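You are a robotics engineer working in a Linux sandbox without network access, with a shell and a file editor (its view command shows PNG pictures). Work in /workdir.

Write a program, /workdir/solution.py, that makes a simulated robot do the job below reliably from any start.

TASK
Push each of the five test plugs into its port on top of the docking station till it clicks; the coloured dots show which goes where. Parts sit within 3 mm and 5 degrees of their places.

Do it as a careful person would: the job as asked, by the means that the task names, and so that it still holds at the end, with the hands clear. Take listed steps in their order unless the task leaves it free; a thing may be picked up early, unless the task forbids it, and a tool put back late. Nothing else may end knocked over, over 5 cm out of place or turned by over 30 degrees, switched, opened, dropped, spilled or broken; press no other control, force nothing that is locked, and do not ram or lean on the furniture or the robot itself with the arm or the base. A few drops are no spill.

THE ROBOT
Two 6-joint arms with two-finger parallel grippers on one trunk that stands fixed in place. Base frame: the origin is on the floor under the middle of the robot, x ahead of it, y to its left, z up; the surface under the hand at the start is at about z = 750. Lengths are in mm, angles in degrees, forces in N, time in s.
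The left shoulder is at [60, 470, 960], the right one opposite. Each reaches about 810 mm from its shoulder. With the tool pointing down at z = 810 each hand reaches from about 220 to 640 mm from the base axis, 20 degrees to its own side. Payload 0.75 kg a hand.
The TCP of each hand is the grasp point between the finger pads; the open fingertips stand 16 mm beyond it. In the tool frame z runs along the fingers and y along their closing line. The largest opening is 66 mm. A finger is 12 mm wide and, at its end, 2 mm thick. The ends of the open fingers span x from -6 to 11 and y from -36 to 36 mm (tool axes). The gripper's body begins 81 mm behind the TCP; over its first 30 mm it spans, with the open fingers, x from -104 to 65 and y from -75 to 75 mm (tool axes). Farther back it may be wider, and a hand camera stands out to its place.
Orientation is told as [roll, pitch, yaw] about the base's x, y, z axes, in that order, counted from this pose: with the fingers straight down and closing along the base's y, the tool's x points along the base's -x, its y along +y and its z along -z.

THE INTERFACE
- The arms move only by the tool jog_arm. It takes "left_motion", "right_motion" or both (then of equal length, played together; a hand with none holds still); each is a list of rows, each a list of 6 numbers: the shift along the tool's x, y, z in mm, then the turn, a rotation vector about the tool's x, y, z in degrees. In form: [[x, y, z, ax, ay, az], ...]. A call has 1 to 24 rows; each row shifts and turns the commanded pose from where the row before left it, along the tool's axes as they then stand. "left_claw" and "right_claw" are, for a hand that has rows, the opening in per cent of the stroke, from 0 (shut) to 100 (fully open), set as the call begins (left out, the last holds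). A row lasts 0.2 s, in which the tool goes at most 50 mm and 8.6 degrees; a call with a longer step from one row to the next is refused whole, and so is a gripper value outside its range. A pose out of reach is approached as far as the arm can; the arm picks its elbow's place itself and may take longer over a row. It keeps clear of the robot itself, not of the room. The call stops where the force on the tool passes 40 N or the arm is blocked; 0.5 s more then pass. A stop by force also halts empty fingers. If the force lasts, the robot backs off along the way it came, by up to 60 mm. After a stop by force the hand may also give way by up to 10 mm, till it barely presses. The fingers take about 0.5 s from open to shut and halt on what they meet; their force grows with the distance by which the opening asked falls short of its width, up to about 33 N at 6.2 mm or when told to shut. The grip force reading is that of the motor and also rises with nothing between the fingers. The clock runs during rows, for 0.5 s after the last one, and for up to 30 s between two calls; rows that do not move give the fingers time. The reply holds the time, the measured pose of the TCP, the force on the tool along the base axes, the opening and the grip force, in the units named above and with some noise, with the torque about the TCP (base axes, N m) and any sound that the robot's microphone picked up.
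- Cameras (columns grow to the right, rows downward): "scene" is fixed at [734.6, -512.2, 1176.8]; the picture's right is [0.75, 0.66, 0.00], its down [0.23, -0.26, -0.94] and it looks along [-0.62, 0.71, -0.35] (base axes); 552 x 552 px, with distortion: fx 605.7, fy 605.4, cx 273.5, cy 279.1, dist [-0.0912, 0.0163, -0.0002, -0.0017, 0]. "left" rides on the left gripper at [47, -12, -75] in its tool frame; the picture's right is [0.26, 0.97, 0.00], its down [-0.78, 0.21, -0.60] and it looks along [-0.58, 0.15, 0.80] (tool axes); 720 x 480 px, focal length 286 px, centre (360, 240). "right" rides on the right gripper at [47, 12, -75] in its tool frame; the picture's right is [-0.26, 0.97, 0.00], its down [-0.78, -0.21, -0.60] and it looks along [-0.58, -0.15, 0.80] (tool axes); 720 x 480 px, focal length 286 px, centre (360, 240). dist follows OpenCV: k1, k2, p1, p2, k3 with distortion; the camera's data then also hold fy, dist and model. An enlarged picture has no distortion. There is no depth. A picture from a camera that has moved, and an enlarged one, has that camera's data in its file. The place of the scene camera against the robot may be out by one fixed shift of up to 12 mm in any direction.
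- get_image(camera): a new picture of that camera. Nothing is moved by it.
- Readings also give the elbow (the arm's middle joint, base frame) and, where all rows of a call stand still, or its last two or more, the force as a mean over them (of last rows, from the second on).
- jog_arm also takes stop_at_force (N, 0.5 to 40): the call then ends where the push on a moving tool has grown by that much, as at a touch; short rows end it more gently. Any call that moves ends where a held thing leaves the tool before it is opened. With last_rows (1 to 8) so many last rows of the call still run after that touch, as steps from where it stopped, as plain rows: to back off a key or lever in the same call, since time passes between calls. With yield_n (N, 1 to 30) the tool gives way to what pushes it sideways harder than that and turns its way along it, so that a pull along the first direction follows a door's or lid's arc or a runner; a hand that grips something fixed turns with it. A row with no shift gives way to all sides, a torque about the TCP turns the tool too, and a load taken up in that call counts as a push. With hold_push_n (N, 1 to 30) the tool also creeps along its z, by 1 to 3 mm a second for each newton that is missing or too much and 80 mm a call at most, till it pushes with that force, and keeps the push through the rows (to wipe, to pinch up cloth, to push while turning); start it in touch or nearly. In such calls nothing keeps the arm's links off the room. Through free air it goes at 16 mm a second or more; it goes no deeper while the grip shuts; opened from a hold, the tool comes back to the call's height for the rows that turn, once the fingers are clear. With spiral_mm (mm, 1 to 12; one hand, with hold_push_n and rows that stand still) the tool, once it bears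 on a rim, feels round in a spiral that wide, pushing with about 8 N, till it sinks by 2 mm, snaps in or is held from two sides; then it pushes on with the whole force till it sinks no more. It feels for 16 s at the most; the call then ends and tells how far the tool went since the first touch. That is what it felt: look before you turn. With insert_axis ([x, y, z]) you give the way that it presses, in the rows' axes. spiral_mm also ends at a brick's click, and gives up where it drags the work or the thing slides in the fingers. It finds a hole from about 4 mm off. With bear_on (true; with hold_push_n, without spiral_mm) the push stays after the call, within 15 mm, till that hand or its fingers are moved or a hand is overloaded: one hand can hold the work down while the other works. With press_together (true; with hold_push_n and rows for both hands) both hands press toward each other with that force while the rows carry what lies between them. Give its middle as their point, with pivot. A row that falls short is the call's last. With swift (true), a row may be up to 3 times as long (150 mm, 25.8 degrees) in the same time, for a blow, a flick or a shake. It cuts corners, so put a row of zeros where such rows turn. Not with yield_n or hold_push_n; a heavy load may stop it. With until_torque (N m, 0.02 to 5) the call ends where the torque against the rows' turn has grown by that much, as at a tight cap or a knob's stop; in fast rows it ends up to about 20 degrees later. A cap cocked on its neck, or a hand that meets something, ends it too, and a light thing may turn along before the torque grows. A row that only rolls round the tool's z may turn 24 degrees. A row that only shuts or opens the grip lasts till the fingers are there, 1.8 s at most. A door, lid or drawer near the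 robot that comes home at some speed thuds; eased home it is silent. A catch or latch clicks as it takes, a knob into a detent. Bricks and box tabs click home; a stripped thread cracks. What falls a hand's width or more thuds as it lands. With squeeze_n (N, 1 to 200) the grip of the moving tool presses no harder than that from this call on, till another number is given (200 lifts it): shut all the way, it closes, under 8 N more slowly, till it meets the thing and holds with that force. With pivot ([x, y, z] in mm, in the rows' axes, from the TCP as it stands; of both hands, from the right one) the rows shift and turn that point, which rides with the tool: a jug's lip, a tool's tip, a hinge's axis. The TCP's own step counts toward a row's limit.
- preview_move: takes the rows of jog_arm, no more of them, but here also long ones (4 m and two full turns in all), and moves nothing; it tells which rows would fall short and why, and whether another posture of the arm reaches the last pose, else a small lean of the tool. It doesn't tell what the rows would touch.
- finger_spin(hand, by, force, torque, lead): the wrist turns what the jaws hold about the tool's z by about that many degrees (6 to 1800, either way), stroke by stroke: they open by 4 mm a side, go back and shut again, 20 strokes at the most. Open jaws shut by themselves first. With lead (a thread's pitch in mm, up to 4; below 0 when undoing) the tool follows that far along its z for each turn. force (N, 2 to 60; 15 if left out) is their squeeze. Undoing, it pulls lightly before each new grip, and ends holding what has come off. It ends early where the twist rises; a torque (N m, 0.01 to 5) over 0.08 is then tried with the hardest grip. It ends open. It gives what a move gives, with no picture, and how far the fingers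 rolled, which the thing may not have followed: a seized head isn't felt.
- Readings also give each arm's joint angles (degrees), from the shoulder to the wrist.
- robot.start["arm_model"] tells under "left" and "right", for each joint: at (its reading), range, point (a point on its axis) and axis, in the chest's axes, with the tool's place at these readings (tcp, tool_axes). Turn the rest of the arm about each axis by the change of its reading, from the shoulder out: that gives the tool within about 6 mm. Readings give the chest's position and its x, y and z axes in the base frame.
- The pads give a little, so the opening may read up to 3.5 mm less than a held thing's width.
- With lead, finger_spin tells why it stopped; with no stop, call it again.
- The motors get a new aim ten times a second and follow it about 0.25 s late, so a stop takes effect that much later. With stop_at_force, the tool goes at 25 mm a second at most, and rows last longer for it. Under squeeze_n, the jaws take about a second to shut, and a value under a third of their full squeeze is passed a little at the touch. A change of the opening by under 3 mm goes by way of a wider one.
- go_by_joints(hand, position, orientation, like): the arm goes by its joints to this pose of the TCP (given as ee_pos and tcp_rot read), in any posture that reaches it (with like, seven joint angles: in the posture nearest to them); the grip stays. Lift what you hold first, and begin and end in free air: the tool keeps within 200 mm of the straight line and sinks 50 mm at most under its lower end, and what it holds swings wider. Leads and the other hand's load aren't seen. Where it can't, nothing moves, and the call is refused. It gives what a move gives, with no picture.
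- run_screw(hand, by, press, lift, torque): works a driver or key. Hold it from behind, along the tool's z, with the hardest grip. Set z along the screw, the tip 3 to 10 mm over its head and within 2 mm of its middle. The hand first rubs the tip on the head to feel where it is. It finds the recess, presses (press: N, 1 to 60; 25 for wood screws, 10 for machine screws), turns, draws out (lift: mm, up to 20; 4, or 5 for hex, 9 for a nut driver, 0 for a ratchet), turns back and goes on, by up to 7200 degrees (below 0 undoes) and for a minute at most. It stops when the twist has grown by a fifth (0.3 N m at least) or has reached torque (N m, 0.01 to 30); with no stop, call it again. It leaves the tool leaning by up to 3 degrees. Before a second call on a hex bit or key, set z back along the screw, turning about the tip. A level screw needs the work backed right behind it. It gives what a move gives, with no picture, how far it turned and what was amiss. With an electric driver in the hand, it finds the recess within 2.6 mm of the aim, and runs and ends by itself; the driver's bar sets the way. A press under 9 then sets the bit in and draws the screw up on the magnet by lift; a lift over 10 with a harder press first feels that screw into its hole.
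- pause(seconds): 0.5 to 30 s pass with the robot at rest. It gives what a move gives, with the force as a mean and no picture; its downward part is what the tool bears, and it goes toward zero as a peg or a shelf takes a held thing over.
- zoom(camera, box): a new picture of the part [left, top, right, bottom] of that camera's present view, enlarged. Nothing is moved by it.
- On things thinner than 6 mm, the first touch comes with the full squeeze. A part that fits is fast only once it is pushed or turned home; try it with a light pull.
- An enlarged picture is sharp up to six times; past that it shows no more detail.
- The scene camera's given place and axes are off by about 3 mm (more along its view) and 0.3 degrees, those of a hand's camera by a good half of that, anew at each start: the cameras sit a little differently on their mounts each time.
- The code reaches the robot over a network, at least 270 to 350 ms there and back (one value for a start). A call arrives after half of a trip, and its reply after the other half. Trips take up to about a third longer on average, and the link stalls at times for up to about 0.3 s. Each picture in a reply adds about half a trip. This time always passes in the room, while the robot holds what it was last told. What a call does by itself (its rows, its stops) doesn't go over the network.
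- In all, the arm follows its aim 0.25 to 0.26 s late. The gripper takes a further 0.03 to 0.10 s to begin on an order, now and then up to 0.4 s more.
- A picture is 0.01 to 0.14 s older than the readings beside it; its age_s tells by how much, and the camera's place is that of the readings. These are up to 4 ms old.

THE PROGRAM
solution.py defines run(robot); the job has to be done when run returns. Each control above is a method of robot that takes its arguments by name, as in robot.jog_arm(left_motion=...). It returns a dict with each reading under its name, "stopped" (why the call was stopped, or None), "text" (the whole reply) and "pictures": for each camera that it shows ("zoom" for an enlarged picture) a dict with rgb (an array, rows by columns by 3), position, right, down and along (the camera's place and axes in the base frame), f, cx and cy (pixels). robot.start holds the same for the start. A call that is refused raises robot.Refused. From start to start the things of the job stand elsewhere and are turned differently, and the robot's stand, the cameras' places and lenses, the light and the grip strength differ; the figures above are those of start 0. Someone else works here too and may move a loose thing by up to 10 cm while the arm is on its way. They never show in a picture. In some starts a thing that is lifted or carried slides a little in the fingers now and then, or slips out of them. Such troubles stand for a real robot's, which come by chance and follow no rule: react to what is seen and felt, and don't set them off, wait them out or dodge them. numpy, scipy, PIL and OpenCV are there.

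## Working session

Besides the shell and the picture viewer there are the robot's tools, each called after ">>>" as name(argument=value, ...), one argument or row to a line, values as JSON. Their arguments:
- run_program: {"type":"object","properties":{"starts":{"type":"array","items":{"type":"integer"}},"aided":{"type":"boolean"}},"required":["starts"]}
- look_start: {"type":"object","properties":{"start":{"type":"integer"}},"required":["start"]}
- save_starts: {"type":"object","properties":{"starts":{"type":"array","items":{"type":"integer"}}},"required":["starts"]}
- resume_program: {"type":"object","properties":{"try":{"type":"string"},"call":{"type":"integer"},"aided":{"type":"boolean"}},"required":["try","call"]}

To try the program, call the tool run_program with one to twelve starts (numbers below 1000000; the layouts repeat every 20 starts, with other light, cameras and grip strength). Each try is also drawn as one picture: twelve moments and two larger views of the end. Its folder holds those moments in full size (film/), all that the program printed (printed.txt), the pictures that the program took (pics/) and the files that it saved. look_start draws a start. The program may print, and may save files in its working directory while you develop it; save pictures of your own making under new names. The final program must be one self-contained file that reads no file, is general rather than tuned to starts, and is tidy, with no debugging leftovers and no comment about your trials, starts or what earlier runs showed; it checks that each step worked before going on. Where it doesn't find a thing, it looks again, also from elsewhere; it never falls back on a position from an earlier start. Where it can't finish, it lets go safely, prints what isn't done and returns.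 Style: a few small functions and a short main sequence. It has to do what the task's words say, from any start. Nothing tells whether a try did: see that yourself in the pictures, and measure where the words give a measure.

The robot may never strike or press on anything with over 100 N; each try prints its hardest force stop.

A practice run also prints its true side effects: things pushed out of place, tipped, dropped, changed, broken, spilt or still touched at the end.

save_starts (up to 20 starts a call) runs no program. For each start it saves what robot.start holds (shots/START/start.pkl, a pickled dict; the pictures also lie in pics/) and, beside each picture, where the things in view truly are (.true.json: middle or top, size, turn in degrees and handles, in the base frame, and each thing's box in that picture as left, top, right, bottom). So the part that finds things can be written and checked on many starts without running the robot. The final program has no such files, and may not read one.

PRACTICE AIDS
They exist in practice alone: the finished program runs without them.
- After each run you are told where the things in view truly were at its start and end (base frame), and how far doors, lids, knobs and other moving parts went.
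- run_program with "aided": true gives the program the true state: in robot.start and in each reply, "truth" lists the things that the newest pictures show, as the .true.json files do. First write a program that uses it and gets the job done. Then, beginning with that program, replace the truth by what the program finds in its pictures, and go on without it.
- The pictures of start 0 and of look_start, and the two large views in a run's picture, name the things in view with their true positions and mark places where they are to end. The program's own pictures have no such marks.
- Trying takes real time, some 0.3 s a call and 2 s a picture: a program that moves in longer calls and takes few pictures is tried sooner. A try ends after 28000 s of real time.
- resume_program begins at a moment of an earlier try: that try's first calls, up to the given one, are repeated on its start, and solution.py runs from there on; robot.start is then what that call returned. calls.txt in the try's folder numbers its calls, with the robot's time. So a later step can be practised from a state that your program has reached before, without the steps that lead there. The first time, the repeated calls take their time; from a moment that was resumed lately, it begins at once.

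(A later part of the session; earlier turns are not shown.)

```bash
cd /workdir && wc -l src/* && cat mk.sh && cat src/p1_base.py src/dbg.py src/p3_arm.py
```

```text
   24 src/dbg.py
   89 src/p1_base.py
  230 src/p2_see.py
  219 src/p2b_plug.py
  255 src/p3_arm.py
  186 src/p4_plan.py
  125 src/p5_cell.py
  191 src/p6_job.py
 1319 total
#!/bin/bash
cd /workdir
cat src/p1_base.py src/dbg.py src/p2_see.py src/p2b_plug.py src/p3_arm.py src/p4_plan.py src/p5_cell.py "$@" > solution.py && python3 -c "import ast;ast.parse(open('solution.py').read())"
"""Pushes the five test plugs into their ports on the docking station.

Lengths are in mm, angles in degrees, poses are 4 x 4 matrices. The arms are calibrated against
the dock, and each plug is measured on the table, in the fingers and above its port.
"""
import functools
import itertools
import re
from collections import namedtuple

import cv2
import numpy as np
from scipy.ndimage import gaussian_filter1d, map_coordinates
from scipy.optimize import least_squares
from scipy.spatial.transform import Rotation

TABLE_Z = 750.0
DOCK_HEIGHT, RACK_HEIGHT = 86.0, 22.0
UP = np.array([0.0, 0.0, 1.0])
DOWN = np.diag([-1.0, 1.0, -1.0])

# A plug's frame: origin where the tip leaves the body, z towards its back, x along its wide side.
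# The dock's frame: origin in the middle of its top, y along the row of ports, z up.
# A colour is its hue, how far the hue may be off, and its least saturation.
Kind = namedtuple("Kind", "body tip port_y rim colour")
KINDS = {
    "green": Kind((15.0, 14.0, 30.0), (11.7, 8.0, 13.0), 0.0, (5.0, 6.97), (130, 50, 0.12)),
    "yellow": Kind((21.0, 12.0, 28.0), (14.0, 4.5, 9.0), 45.0, (3.2, 8.13), (51, 12, 0.35)),
    "blue": Kind((14.0, 8.0, 27.0), (8.3, 2.5, 7.0), -45.0, (2.2, 5.23), (218, 18, 0.3)),
    "red": Kind((18.0, 9.0, 34.0), (12.0, 4.5, 9.0), 90.0, (3.2, 7.11), (0, 17, 0.35)),
    "white": Kind((11.0, 11.0, 28.0), (3.5, 3.5, 14.0), -90.0, (2.63, 2.63), None),
}
RACK_SLOTS = {"red": 40.0, "blue": -40.0}


class Failed(Exception):
    """A step did not work out."""


# ---------------------------------------------------------------- geometry

inv = np.linalg.inv
norm = np.linalg.norm


def unit(v):
    return v / np.maximum(norm(v, axis=-1, keepdims=True), 1e-9)


def turn(vector):
    return Rotation.from_rotvec(np.array(vector, float), degrees=True).as_matrix()


def rotvec(R):
    return Rotation.from_matrix(R[:3, :3]).as_rotvec(degrees=True)


def frame(R=np.eye(3), p=(0, 0, 0)):
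    T = np.eye(4)
    T[:3, :3], T[:3, 3] = R, p
    return T


def shift(x=0.0, y=0.0, z=0.0):
    return frame(p=(x, y, z))


def spin(x=0.0, y=0.0, z=0.0):
    return frame(turn([x, y, z]))


def apply(T, points):
    return np.asarray(points, float) @ T[:3, :3].T + T[:3, 3]


def nudged(T, step):
    """T turned about its own origin by step[:3] and shifted by step[3:], in the outer axes."""
    return frame(turn(step[:3]) @ T[:3, :3], T[:3, 3] + step[3:])


def gap(A, B):
    """The step that nudges B onto A."""
    return np.r_[rotvec(A[:3, :3] @ B[:3, :3].T), A[:3, 3] - B[:3, 3]]


def circle(count):
    a = np.linspace(0, 2 * np.pi, count, endpoint=False)
    return np.c_[np.cos(a), np.sin(a), 0 * a]


import pickle as _pk, time as _tm
_F = open('dbg.txt', 'w'); _PICS = []; _T = {'t': 0, 'tag': ''}
np.set_printoptions(precision=2, suppress=True, linewidth=200)
def trace(*a):
    print('%6.1f' % _T['t'], *[round(float(x), 2) if isinstance(x, (float, np.floating)) else x for x in a], file=_F, flush=True)
def keep(hand, view, picture, **more):
    n = len(_PICS); _PICS.append(n)
    _pk.dump(dict(hand=hand.name, q=hand.q, tool=hand.pose, pose=view.pose, errors=hand.errors, mount=hand.mount, width=hand.width, held=hand.held, t=_T['t'], tag=_T['tag'], truth=_T.get('truth'),
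                  picture={**{k: v for k, v in picture.items() if k != 'rgb'}, 'png': cv2.imencode('.png', picture['rgb'])[1]}), open('view%03d.pkl' % n, 'wb'))
    trace('   [view %d %s f=%d]' % (n, hand.name, view.f))
def note(hand, reply, n, options):
    _T['t'] = reply['time']
    if reply.get('truth'): _T['truth'] = reply['truth']
    extra = [l for l in reply['text'].splitlines() if not l.startswith(('time', 'left_', 'right_', 'chest', 'left joints', 'right joints'))]
    trace('      jog', hand.name[0], n, options or '', hand.pose[:3, 3], 'F', np.array(reply[hand.name + '_force']), 'w', hand.width, reply['stopped'] or '', ' | '.join(l for l in extra if not l.startswith('stopped')))

def tag(t):
    _T['tag'] = t; trace('==', t)
def tell(name):
    th = _T.get('truth')
    if th:
        d = [t['centre'] for t in th if 'dock' in t['name']]
        trace('   TRUTH', [(t['centre'], t['yaw'], t['tilt']) for t in th if t['name'].startswith(name)], 'dock', d)

# ---------------------------------------------------------------- the arms

JOINTS = [0, 1, 3, 4, 5, 6]
STICTION = np.array([0.17, 0.85, 0.28, 0.13, 0.16, 0.13])
STROKE, MAX_STRETCH, TRAVEL_Z = 66.0, 599.0, 930.0
# The outline of an open finger as its camera sees it, in the tool's axes with y counted from the pad.
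FINGER_EDGES = [((10.3, -0.3, 15.4), (-0.7, -0.25, 15.5)), ((-0.7, -0.25, 15.5), (-11.5, 2.8, -14.0)),
                ((8.8, 2.8, 15.7), (14.3, 17.3, -14.0))]


def shell(low, high, pitch):
    """Points on the faces of a box."""
    axes = [np.linspace(a, b, int((b - a) / pitch) + 2) for a, b in zip(low, high)]
    grid = np.stack(np.meshgrid(*axes), -1).reshape(-1, 3)
    return np.unique(grid[((grid == low) | (grid == high)).any(1)], axis=0)


def finger_slice(z):
    back, front, thick = (np.interp(-z, [-16, 0, 14, 40, 55, 80], values) for values in (
        [-1, -6.5, -11.5, -21, -27, -20], [10.5, 12.5, 15, 23, 30, 20], [2.8, 10.5, 17, 26, 27, 27]))
    return shell([back, 0, z], [front, thick, z], 7 if z > -25 else 13)


FINGER = np.vstack([finger_slice(z) for z in (16, 12, 8, 4, 0, -6, -12, -20, -28, -36, -44, -52, -60, -70, -80)])
BODY = np.vstack([shell([-35, -77, -112], [35, 77, -80], 16), shell([35, -22, -95], [68, 22, -68], 12),
                  shell([-114, -32, -152], [-58, 32, -103], 17), shell([-38, -35, -240], [38, 35, -112], 26)])


def finger(side, opening):
    return (FINGER + [0, opening / 2, 0]) * [1, side, 1]


def finger_edges(view, tool, width, reach):
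    points, normals = [], []
    for side, ends in itertools.product((1, -1), FINGER_EDGES):
        a, b, inside = apply(tool, (np.array([*ends, (2, 4, 0)]) + [0, width / 2, 0]) * [1, side, 1])
        n = unit(np.cross(a - view.eye, b - view.eye))
        points += list(a + (b - a) * np.linspace(0.12, 0.88, 14)[:, None])
        normals += [n * np.sign((a - inside) @ n)] * 14
    dark = np.clip((0.4 - view.hsv[..., 1]) / 0.15, 0, 1) * np.clip((0.5 - view.hsv[..., 2]) / 0.15, 0, 1)
    return contrast_edges(view, np.array(points), np.array(normals), reach, dark)


class Chain:
    """The kinematics of one arm: three joints that place the wrist and three that turn it."""

    def __init__(self, model, chest):
        self.axes = unit(np.array(model["axis"])[JOINTS]) @ chest[:3, :3].T
        self.points = apply(chest, np.array(model["point"])[JOINTS])
        tool_axes = Rotation.from_matrix(np.array(model["tool_axes"]).T).as_matrix()
        self.tool = chest @ frame(tool_axes, model["tcp"])
        self.limits = np.array(model["range"])[JOINTS]
        self.axes, self.points, self.tool = self.links(-np.array(model["at"])[JOINTS])
        self.shoulder, elbow, wrist = self.points[[1, 2, 4]]
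        self.upper, self.fore = norm(elbow - self.shoulder), norm(wrist - elbow)
        self.wrist = apply(inv(self.tool), wrist)
        self.zero = self.arm_angles(self.links([0, 0, 90, 0, 0, 0])[1][4]) + [0, 0, 90]
        roll, pitch = self.axes[3:5]
        self.basis = Rotation.from_matrix(np.c_[roll, pitch, np.cross(roll, pitch)]).as_matrix()

    def links(self, q):
        T, axes, points = np.eye(4), [], []
        for axis, point, R in zip(self.axes, self.points, turn(self.axes * np.array(q)[:, None])):
            axes.append(T[:3, :3] @ axis)
            points.append(apply(T, point))
            T = T @ frame(R, point - R @ point)
        return np.array(axes), np.array(points), T @ self.tool

    def forward(self, q):
        return self.links(q)[2]

    def stretch(self, pose):
        """How far the wrist is from the shoulder."""
        return norm(apply(pose, self.wrist) - self.shoulder)

    def arm_angles(self, wrist):
        d, a, b = wrist - self.shoulder, self.upper, self.fore
        r = norm(d)
        lift, bend = np.arccos(np.clip([(a * a + r * r - b * b) / (2 * a * r),
                                        (a * a + b * b - r * r) / (2 * a * b)], -1, 1))
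        return np.degrees([np.arctan2(d[1], d[0]), np.arcsin(d[2] / r) + lift, bend])

    def inverse(self, pose):
        q = (self.arm_angles(apply(pose, self.wrist)) - self.zero) * [self.axes[0, 2], -1, -1]
        R = turn(self.axes[:3] * q[:, None])
        rest = (R[0] @ R[1] @ R[2]).T @ pose[:3, :3] @ self.tool[:3, :3].T
        return np.r_[q, Rotation.from_matrix(self.basis.T @ rest @ self.basis).as_euler("XYX", degrees=True)]


class Hand:
    """One arm with its gripper and camera. Its poses are the calibrated ones."""

    def __init__(self, robot, name):
        start = robot.start
        self.robot, self.name = robot, name
        self.side = 1 if name == "left" else -1
        self.chain = Chain(start["arm_model"][name], frame(np.array(start["chest axes"]).T, start["chest position"]))
        self.mount = self.stated_mount = inv(self.read_pose(start)) @ camera_pose(start["pictures"][name])
        self.errors = np.zeros(9)           # of the six joint readings and of the camera's place
        self.lead = np.zeros(6)             # how far the motors' aims are ahead of the joints
        self.q = self.chain.inverse(self.read_pose(start))
        self.width = start[name + "_width"]
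        self.held = None                    # the pose in the tool's frame of the plug that it holds

    def read_pose(self, reply):
        R = Rotation.from_euler("xyz", reply[self.name + "_tcp_rot"], degrees=True).as_matrix()
        return frame(R @ DOWN, reply[self.name + "_ee_pos"])

    @property
    def pose(self):
        return self.chain.forward(self.q + self.errors[:6])

    def camera(self, q, errors):
        return self.chain.forward(q + errors[:6]) @ shift(*errors[6:]) @ self.mount

    def joints_for(self, pose):
        return self.chain.inverse(pose) - self.errors[:6]

    def look(self, at=None, span=None):
        """A picture; if a point is given, enlarged to show `span` mm around it."""
        if at is None:
            picture = self.robot.get_image(camera=self.name)["pictures"][self.name]
        else:
            picture = self.robot.zoom(camera=self.name, box=self.zoom_box(at, span))["pictures"]["zoom"]
        q = self.chain.inverse(camera_pose(picture) @ inv(self.stated_mount))
        self.lead, self.q = self.lead - (q - self.q), q
        view = View(picture, self.camera(q, self.errors))
        for side in 1, -1:
            face = self.pose @ spin(x=-90 * side) @ shift(z=self.width / 2)
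            view.screen(apply(self.pose, finger(side, self.width)[FINGER[:, 2] > -40]), face)
        keep(self, view, picture)  #D
        return view

    def find_fingers(self):
        """Corrects the camera's place on the hand from where it sees the open fingers."""
        view = self.look(apply(self.pose, [0, 0, 5]), 90)
        tool, count, _ = fit_pose(lambda T, reach: finger_edges(view, T, self.width, reach), self.pose,
                                  (0.15, 0.15, 0.15, 1.7, 1.3, 1.9), (3, 2, 1.5, 1, 0.7, 0.5), 0.5, axes=self.pose)
        trace('fingers', self.name, count, gap(inv(tool) @ view.pose, self.mount))  #D
        if count >= 40:
            self.mount = inv(tool) @ view.pose
        return count >= 40

    def zoom_box(self, point, span):
        whole = self.robot.start["pictures"][self.name]
        size = np.array(np.shape(whole["rgb"])[1::-1])
        c = apply(inv(self.camera(self.q, self.errors)), point)
        half = size / 2 * np.clip(span * whole["f"] / max(c[2], 1.0) / size[1], 1 / 6, 0.9)
        middle = np.clip(c[:2] / max(c[2], 1.0) * whole["f"] + [whole["cx"], whole["cy"]], half, size - half)
        return [int(round(x)) for x in np.r_[middle - half, middle + half]]

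    def jog(self, rows, **options):
        reply = self.robot.jog_arm(**{self.name + "_motion": rows}, **options)
        self.q, self.width = self.chain.inverse(self.read_pose(reply)), reply[self.name + "_width"]
        note(self, reply, len(rows), options)  #D
        return reply

    def follow(self, path):
        """Runs through joint angles, a row each, aiming ahead by what friction holds back."""
        aims, last, before = [self.q + self.lead], self.q, self.q
        for q in path:
            moving = abs(q - last) > 0.02
            self.lead = np.where(moving, np.sign(q - last) * STICTION, self.lead)
            last = np.where(moving, q, last)
            aims.append(q + self.lead)
        for first in range(0, len(path), 24):
            poses, before = [self.chain.forward(q) for q in aims[first:first + 25]], self.q
            steps = [inv(a) @ b for a, b in zip(poses, poses[1:])]
            stopped = self.jog([np.r_[D[:3, 3], rotvec(D)].tolist() for D in steps])["stopped"]
            if stopped:
                self.lead = np.zeros(6)
                raise Failed(stopped)
        slid = (abs(self.q - before) > 0.25) & (np.sign(self.q - before) == np.sign(self.lead))
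        self.lead = np.where(slid, self.lead, np.clip(aims[-1] - self.q, -STICTION, STICTION))

    def line(self, goal, pace=8.0):
        """Moves straight, `pace` mm a row."""
        here = self.pose
        step = gap(goal, here)
        count = int(max(norm(step[3:]) / pace, norm(step[:3]) / 3)) + 1
        self.follow([self.joints_for(nudged(here, step * t)) for t in np.arange(1, count + 1) / count])

    def raised(self, pose, height):
        """The pose lifted to the height, and drawn in where the arm is too short for that."""
        pose = shift(z=max(height - pose[2, 3], 0)) @ pose
        inward = unit((self.chain.shoulder - pose[:3, 3]) * [1, 1, 0])
        return shift(*inward * max(self.chain.stretch(pose) - MAX_STRETCH, 0) * 1.1) @ pose

    def column(self, pose):
        """Joint angles from the pose up to the height of travel."""
        return [self.joints_for(self.raised(pose, z)) for z in np.arange(pose[2, 3], TRAVEL_Z + 5, 14)]

    def rise(self):
        self.follow(self.column(self.pose)[1:])

    def swing(self, goal):
        """Goes to a far pose over the top of everything, gently at both ends."""
        self.rise()
        down = self.column(goal)[::-1]
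        end = self.joints_for(self.raised(goal, TRAVEL_Z))
        for count in itertools.count(int((abs(end - self.q) / [2.2, 2.6, 3, 4, 4, 4.4]).max()) + 2):
            ease = (1 - np.cos(np.pi * np.arange(count + 1) / count)) / 2
            poses = [self.chain.forward(self.q + self.errors[:6] + (end - self.q) * t) for t in ease]
            poses = [self.raised(pose, TRAVEL_Z - 10) if pose[2, 3] < TRAVEL_Z - 10 else pose for pose in poses]
            steps = np.array([gap(a, b) for a, b in zip(poses, poses[1:])])
            if norm(steps[:, :3], axis=1).max() < 7 and norm(steps[:, 3:], axis=1).max() < 36:
                break
        self.follow([self.joints_for(pose) for pose in poses[1:]])
        self.follow(down)

    def settle(self, goal, point, within=1.0):
        """Corrects the pose until this point of the tool is above or below where the goal has it."""
        for _ in range(4):
            miss = apply(goal, point) - apply(self.pose, point)
            trace('   miss', miss, gap(goal, self.pose)[:3])  #D
            if norm(miss[:2]) < within and norm(gap(goal, self.pose)[:3]) < 1.5:
                return
            self.line(goal)

    def grip(self, opening, wait=3):
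        self.jog([[0.0] * 6] * wait, **{self.name + "_claw": float(np.clip(100 * opening / STROKE, 0, 100))})

    def press(self, force, spiral):
        """Feels downward for a hole and pushes home; tells whether it clicked."""
        reply = self.jog([[0.0] * 6] * 2, hold_push_n=force, spiral_mm=spiral, insert_axis=(-self.pose[2, :3]).tolist())
        self.lead = np.zeros(6)
        return bool(re.search("heard:.*(snap|click)", reply["text"]))


def calibrate(hands, sightings, dock):
    """Fits the hands' errors and the dock's place to all sightings of the dock; returns the dock."""
    def unpack(x):
        return {hand: x[9 * i:9 * i + 9] for i, hand in enumerate(hands)}, nudged(dock, np.r_[0, 0, x[-4:]])

    def misfit(x):
        errors, place = unpack(x)
        seen = [weight @ gap(hand.camera(q, errors[hand]) @ in_camera, place) for hand, q, in_camera, weight in sightings]
        usual = [e / [1.5, 1.2, 2, 3, 2.5, 3.5, 0.4, 0.4, 0.4] for e in errors.values()]
        return np.concatenate(seen + usual + [[(place[2, 3] - TABLE_Z - DOCK_HEIGHT) / 1.0]])

    start = np.concatenate([hand.errors for hand in hands] + [np.zeros(4)])
    fit = least_squares(misfit, start, loss="soft_l1", f_scale=2.5)
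    errors, dock = unpack(fit.x)
    for hand in hands:
        hand.errors = errors[hand]
    trace('calibrated', [h.errors for h in hands], dock[:3, 3], rotvec(dock), 'cost', fit.cost, len(sightings))  #D
    return dock


def sighting(hand, view, pose, info):
    """What calibrate needs of one fit of the dock, allowing for the arm's unmodelled play."""
    spread = inv(info) + np.diag(np.square([0.2, 0.2, 0.2, 0.7, 0.7, 0.7]))
    return hand, hand.q, inv(view.pose) @ pose, np.linalg.cholesky(inv(spread)).T
```

```bash
cd /workdir && cat src/p4_plan.py src/p5_cell.py
```

```text
# ---------------------------------------------------------------- planning

PLATFORM = (shift(-118, 0, 540), np.array([300.0, 700.0, 300.0]))
TABLE = (shift(500, 0, TABLE_Z - 500), np.array([2000.0, 2000.0, 500.0]))
HOVER = 30.0
PAD = np.array([3.5, 0.0, 7.0])
ALL_LEANS = -130, -110, -90, -70, -45, 0, 20, 45, 70, 90, 110, 130
# `grasp` is the tool's pose in the plug's frame; `target` is the plug's pose at the end.
Plan = namedtuple("Plan", "cost hand grasp opening target", defaults=[None] * 4)
NO_PLAN = Plan(np.inf)


def easiest(plans):
    return min(plans, key=lambda plan: plan.cost, default=NO_PLAN)


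def distances(points, boxes):
    """From each point to the nearest box; below zero inside."""
    poses, halves = (np.array(column) for column in zip(*boxes))
    d = abs((points - poses[:, None, :3, 3]) @ poses[:, :3, :3]) - halves[:, None]
    return (np.sqrt(np.square(np.maximum(d, 0)).sum(2)) + np.minimum(d.max(2), 0)).min(0)


def room(tool, opening, boxes):
    """The clearance of the fingers from everything but the table, and that of the gripper's body."""
    fingers = np.vstack([finger(side, opening) for side in (1, -1)])
    return distances(apply(tool, fingers), boxes).min(), distances(apply(tool, BODY), boxes + [TABLE]).min()


def plug_box(name, pose):
    (w, t, length), tip = KINDS[name].body, KINDS[name].tip[2]
    return pose @ shift(z=(length - tip) / 2), np.array([w, t, length + tip]) / 2


def dock_boxes(dock):
    return [(dock @ shift(z=-43), np.array([15, 125, 43.0])), (dock @ shift(z=-84), np.array([45, 85, 2.0])),
            (dock @ shift(z=-68), np.array([21, 76, 18.0]))]


def rack_boxes(rack):
    return [(rack @ shift(z=3), np.array([100, 26, 3.0])), (rack @ shift(z=11), np.array([97, 12, 11.0]))]


def port_pose(dock, name):
    """Where the plug is when it is home."""
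    return dock @ shift(y=KINDS[name].port_y) @ spin(z=90)


def strain(hand, tool, opening, boxes):
    """How awkward it is to work at this pose of the tool; infinite if it cannot be done."""
    stretch = max(hand.chain.stretch(tool), hand.chain.stretch(shift(z=HOVER) @ tool) - 2)
    if stretch > MAX_STRETCH:
        return np.inf
    q = hand.joints_for(tool)
    margin = min(*(q - hand.chain.limits[:, 0] - 9), *(hand.chain.limits[:, 1] - q - 7), q[4] - 14, 115 - abs(q[3]))
    if margin < 0:
        return np.inf
    fingers, body = room(tool, opening, boxes)
    if fingers < 0.5 or body < 7 or (stretch > 585 and min(room(hand.raised(tool, tool[2, 3] + 70), opening, boxes)) < 3):
        return np.inf
    return (max(stretch - 570, 0) / 12) ** 2 + max(7 - fingers, 0) ** 2 / 5 + max(25 - body, 0) ** 2 / 60 + max(14 - margin, 0) / 4


def headroom(name, pose, grasp, width):
    """How far the fingertips are above the plug's underside."""
    ends = apply(pose @ grasp, [[x, y, 16] for x in (-1, 10.5) for y in (-width / 2 - 3, width / 2 + 3)])
    return ends[:, 2].min() - underside(name, pose)


def off_table(name, pose, grasp, width):
    """The grasp of a plug at this pose, drawn back until the fingertips clear the table."""
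    return inv(pose) @ shift(z=max(0.8 - headroom(name, pose, grasp, width), 0)) @ pose @ grasp


def from_above(tool):
    return abs(tool[2, 1]) < 0.4 and tool[2, 2] < -0.5


def squared(name, grasp):
    """What becomes of a grasp as the pads turn the plug flat and centre it; and the width held."""
    (w, t, length), tip = KINDS[name].body, KINDS[name].tip[2]
    line, pad = grasp[:3, 1], apply(grasp, PAD)
    k = abs(line).argmax()
    normal = unit(line * [1, 1, 0]) if name == "white" and k < 2 else np.eye(3)[k] * np.sign(line[k])
    pad -= normal * ((pad - UP * (length - tip) / 2) @ normal)
    R = turn(np.degrees(np.arccos(min(line @ normal, 1))) * unit(np.cross(line, normal))) @ grasp[:3, :3]
    return frame(R, pad) @ shift(*-PAD), (w, t, length + tip)[k]


def grasps(name, pose, leans, skews=((0, 0),), holds=(10,)):
    """Grasps with the opening that they need. The tool leans from the plug's axis about its closing line,
    towards its camera if the lean is positive; it may be skewed across and about that axis; it holds the plug
    so far from its back."""
    for side, lean, (across, about), hold in itertools.product((0, 90, 180, 270), leans, skews, holds):
        grasp = shift(z=KINDS[name].body[2] - hold) @ spin(z=side + about) @ spin(x=across) @ spin(y=-lean) @ frame(DOWN) @ shift(*-PAD)
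        square, width = squared(name, grasp)
        if from_above(pose @ grasp):
            width += 0.35 * abs(across) * (across != 90) + 0.15 * abs(about)
            yield off_table(name, pose, square if across == 90 else grasp, width), width


def flimsiness(name, grasp):
    """Counts against grasps that are askew, hold little of the plug, or hold it by its ends."""
    square, width = squared(name, grasp)
    askew = norm(gap(grasp, square)[:3])
    return askew / 8 + (6 if width > KINDS[name].body[2] else (norm(apply(square, PAD)[:2]) / 4) ** 2)


def steady_poses(name):
    """The ways in which the plug can be left on the table."""
    (w, t, length), tip = KINDS[name].body, KINDS[name].tip[2]
    flat = [shift(z=t / 2) @ spin(x=a) for a in (90, -90)] + [shift(z=w / 2) @ spin(y=a) for a in (90, -90)]
    rests = [rest @ shift(z=(tip - length) / 2) for rest in flat] + [shift(z=tip)] * (name == "green")
    return [shift(z=TABLE_Z) @ rest for rest in rests]


class Planner:
    """Finds the easiest next move for one plug: into its port, or to a spot from where that can be done."""

    def __init__(self, hands, name, dock, boxes, spots=()):
        self.hands, self.name, self.dock, self.boxes, self.spots = hands, name, dock, boxes, spots
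        self.ports, self.onward = {}, {}

    def takes(self, pose, choices, spares=((20, 0), (13, 0), (8, 0))):
        """`spares`: by how much the fingers open wider than they must, and how far off the middle they come down."""
        for (grasp, width), hand in itertools.product(choices, self.hands):
            plan = easiest(Plan(strain(hand, pose @ grasp @ shift(y=off), width + spare, self.boxes) + (20 - spare + 2 * abs(off)) / 4,
                                hand, grasp @ shift(y=off), width + spare) for spare, off in spares)
            if plan.cost < np.inf:
                yield plan

    def into_port(self, plan):
        key = plan.hand, tuple(plan.grasp.round(1).ravel())
        if key not in self.ports:
            lean = np.degrees(np.arctan2(-plan.grasp[2, 0], -plan.grasp[2, 2]))
            extra, opening = ((lean - 18) / 22) ** 2 + flimsiness(self.name, plan.grasp), squared(self.name, plan.grasp)[1] + 10
            targets = [port_pose(self.dock, self.name) @ spin(z=a) for a in range(0, 360, 15 if self.name == "white" else 180)]
            self.ports[key] = easiest(Plan(extra + strain(plan.hand, T @ plan.grasp, opening, self.boxes), target=T) for T in targets)
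        return plan._replace(cost=plan.cost + self.ports[key].cost, target=self.ports[key].target)

    def direct(self, pose, leans=(-10, 0, 10, 20, 30, 38, 45, 50, 55), **options):
        return easiest(map(self.into_port, self.takes(pose, grasps(self.name, pose, leans), **options)))

    def aside(self, plan, best=NO_PLAN):
        """The plan completed with where to set the plug down, unless `best` is as good."""
        square, width = squared(self.name, plan.grasp)
        for i, rest in enumerate(steady_poses(self.name)):
            held = off_table(self.name, rest, square, width)
            grasp = plan.grasp @ inv(square) @ held
            base = plan.cost + flimsiness(self.name, grasp) + 3
            yaws = range(0, 360, 15 if lying(rest) else 45) if from_above(rest @ held) else ()
            for spot, yaw in itertools.product(self.spots, yaws):
                target, key = shift(*spot) @ spin(z=yaw) @ rest, (i, *spot, yaw)
                if base + self.onward.get(key, 0) < best.cost - 0.3:
                    cost = base + strain(plan.hand, target @ held, width + 14, self.boxes)
                    if cost < best.cost and key not in self.onward:
                        self.onward[key] = self.direct(target, (50,) if lying(rest) else (20,), spares=((20, 0),)).cost
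                    if cost + self.onward.get(key, 0) < best.cost:
                        best = plan._replace(cost=cost + self.onward[key], grasp=grasp, target=target)
        return best

    def relay(self, pose):
        best, skews = NO_PLAN, [(90, 0), *itertools.product((0, 25, -25), (0, 15, -15))]
        plain = self.takes(pose, grasps(self.name, pose, ALL_LEANS))
        tricky = self.takes(pose, grasps(self.name, pose, ALL_LEANS, skews, (10, 20)), ((20, 0), (9, 0), (20, 8), (20, -8)))
        for plans in (plain, tricky) if lying(pose) else (plain,):
            for plan in sorted(plans, key=lambda plan: plan.cost + flimsiness(self.name, plan.grasp))[:12]:
                best = self.aside(plan, best)
            if best.cost < 16:
                break
        return best

    def plan(self, pose):
        plan = self.direct(pose)
        return plan if plan.cost < 12 else easiest([plan, self.relay(pose)])

    def difficulty(self, pose):
        """A quick estimate of what it costs to get the plug home."""
        direct = self.direct(pose, (-10, 10, 30, 45, 55), spares=((20, 0), (11, 0))).cost
        if direct < 12:
            return direct
        take = easiest(self.takes(pose, grasps(self.name, pose, ALL_LEANS, holds=(10, 20)), ((14, 0),))).cost
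        slanted = itertools.product(self.hands, grasps(self.name, shift(z=TRAVEL_Z), (50,)))
        port = easiest(self.into_port(Plan(0, hand, grasp)) for hand, (grasp, _) in slanted).cost
        return min(direct, 8 + min(take, 20) + min(port, 20))


# ---------------------------------------------------------------- the work place

# From where the table is searched: the hand, and its place from the dock. The first four always are used.
LOOKOUTS = [(0, -100, 230), (0, 50, 230), (1, 60, 30), (1, -100, 30), (0, 140, 150), (0, -100, 380), (0, 80, 380),
            (1, 140, -50), (1, -100, -80), (1, 0, 170), (0, -20, 90), (1, -10, -60)]


def viewpoint(hand, point, away, swivel=0.0, lean=0.0):
    """A pose from which the tool points at the point from `away` mm, leaning out as far as it must."""
    d = np.asarray(point) - hand.chain.shoulder
    outward = spin(z=np.degrees(np.arctan2(d[1], d[0])))
    for lean in np.arange(lean, 65, 5):
        pose = shift(*point) @ outward @ spin(y=-lean) @ spin(z=swivel) @ frame(DOWN) @ shift(z=-away)
        if hand.chain.stretch(pose) < 585:
            break
    return pose


def level_grid(dock, xs, ys, z):
    x, y = np.meshgrid(np.arange(*xs), np.arange(*ys))
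    return apply(dock, np.stack([x, y, np.full(x.shape, z - dock[2, 3])], -1))


class Cell:
    """The two hands and what is known of the things on the table."""

    def __init__(self, robot):
        self.hands = self.left, self.right = Hand(robot, "left"), Hand(robot, "right")
        self.dock = self.rack = None
        self.plugs, self.seated = {}, set()
        self.spots = np.zeros((0, 3))       # places to set a plug down, ringed by points that must be table
        self.table = False                  # which of those points have been seen to be so

    def park(self, hand):
        rest = shift(330, hand.side * 400, 1020) @ spin(z=-hand.side * 15) @ frame(DOWN)
        if norm(gap(rest, hand.pose)) > 50:
            hand.swing(rest)

    def travel(self, hand, goal):
        self.park(self.left if hand is self.right else self.right)
        hand.swing(goal)

    def spy_dock(self):
        """Finds roughly where the dock is."""
        for hand, y in (self.right, -120), (self.right, -250), (self.right, 0), (self.left, 150), (self.left, 0):
            self.travel(hand, viewpoint(hand, [400, y, TABLE_Z + DOCK_HEIGHT], 170, hand.side * 45))
            found = find_dock(hand.look(), shift(400, -120, TABLE_Z + DOCK_HEIGHT), 400)
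            if found:
                return shift(*found[0][:2, 3], TABLE_Z + DOCK_HEIGHT) @ spin(z=rotvec(found[0])[2])
        raise Failed("the docking station was not found")

    def learn_dock(self):
        """Finds the dock and calibrates both arms by looking at it from several sides."""
        self.dock, sightings = self.spy_dock(), []
        for hand, (y, swivel, lean) in itertools.product((self.right, self.left), [(0, 50, 0), (30, 0, 30), (-20, 80, 20)]):
            point = apply(self.dock, [0, -y * hand.side + 25 * (hand is self.left), 0])
            self.travel(hand, viewpoint(hand, point, 105, hand.side * swivel, lean))
            view = hand.look()
            found = find_dock(view, self.dock, 70)
            trace('dock', hand.name, found and gap(found[0], self.dock))  #D
            if found:
                sightings.append(sighting(hand, view, *found))
                self.dock = calibrate(self.hands, sightings, self.dock)
        if any(sum(seen[0] is hand for seen in sightings) < 2 for hand in self.hands):
            raise Failed("the docking station could not be measured")
        self.spots = level_grid(self.dock, (-105, 150, 27), (-80, 400, 32), TABLE_Z).reshape(-1, 3)

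    def scan(self, hand, x, y, on_dock=False):
        """Looks down from above this place for the plugs whose places are not known."""
        self.travel(hand, shift(x, y, 1030) @ frame(DOWN))
        tag('scan')  #D
        view = hand.look()
        rings = self.spots[:, None] + np.vstack([circle(20) * r for r in (12, 28, 45)])
        self.table |= wooden(view, rings.reshape(-1, 3)).reshape(rings.shape[:2])
        floors = [(TABLE_Z, (-170, 230, 2), (-170, 500, 2))] + [(self.dock[2, 3], (-40, 40, 2), (-150, 150, 2))] * on_dock
        for name, (floor, xs, ys) in itertools.product(KINDS, floors):
            for point in likely_places(view, name, level_grid(self.dock, xs, ys, floor + 15), floor) if name not in self.plugs else ():
                tag('far ' + name)  #D
                pose = find_plug(hand.look(point, 90), name, point, floor, 20)
                if pose is not None:
                    self.plugs[name] = pose
                    tell(name)  #D
                    break

    def survey(self):
        for count, (i, x, y) in enumerate(LOOKOUTS):
            if count < 4 or len(self.plugs) < len(KINDS):
                self.scan(self.hands[i], *apply(self.dock, [x, y, 0])[:2], count >= 4)
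        slotted = {name: pose for name, pose in self.plugs.items() if name in RACK_SLOTS and pose[2, 3] > TABLE_Z + 16}
        if slotted and self.rack is None:
            along = sum(pose[:3, 0] * np.sign(pose[0, 0]) for pose in slotted.values())
            along = unit((along + (slotted["red"] - slotted["blue"])[:3, 3] / 30 if len(slotted) == 2 else along) * [1, 1, 0])
            middle = np.mean([pose[:3, 3] - along * RACK_SLOTS[name] for name, pose in slotted.items()], 0)
            self.rack = frame(np.c_[along, np.cross(UP, along), UP], [*middle[:2], TABLE_Z])
            trace('rack', self.rack[:3, 3], rotvec(self.rack))  #D

    def seek(self, name, near):
        """Looks for a plug that is not where it was, beginning near this place."""
        self.plugs.pop(name, None)
        hand = min(self.hands, key=lambda hand: norm(hand.chain.shoulder - near))
        hand.grip(STROKE, 1)
        places = [(self.hands[i], *apply(self.dock, [x, y, 0])[:2]) for i, x, y in LOOKOUTS]
        places.sort(key=lambda place: norm(near[:2] - place[1:] - [50, 0]))
        for place in [(hand, max(near[0] - 60, 260), near[1]), *places]:
            if name not in self.plugs:
                self.scan(*place, on_dock=True)

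    def planner(self, name, home=()):
        """A planner for this plug, as things are or as they will be with some more plugs home."""
        boxes = [PLATFORM, *dock_boxes(self.dock), *(rack_boxes(self.rack) if self.rack is not None else ())]
        boxes += [plug_box(other, port_pose(self.dock, other) if other in home else pose)
                  for other, pose in self.plugs.items() if other != name]
        free = (np.mean(self.table, 1) > 0.93) & (distances(self.spots, boxes) > 31)
        return Planner(self.hands, name, self.dock, boxes, self.spots[free, :2])

    def best_order(self):
        """The order in which the plugs that are left hinder each other least."""
        @functools.cache
        def difficulty(name, home):
            return self.planner(name, home).difficulty(self.plugs[name])

        orders = itertools.permutations(name for name in KINDS if name in self.plugs and name not in self.seated)
        return min(orders, key=lambda order: sum(difficulty(name, frozenset(order[:i])) for i, name in enumerate(order)))
```

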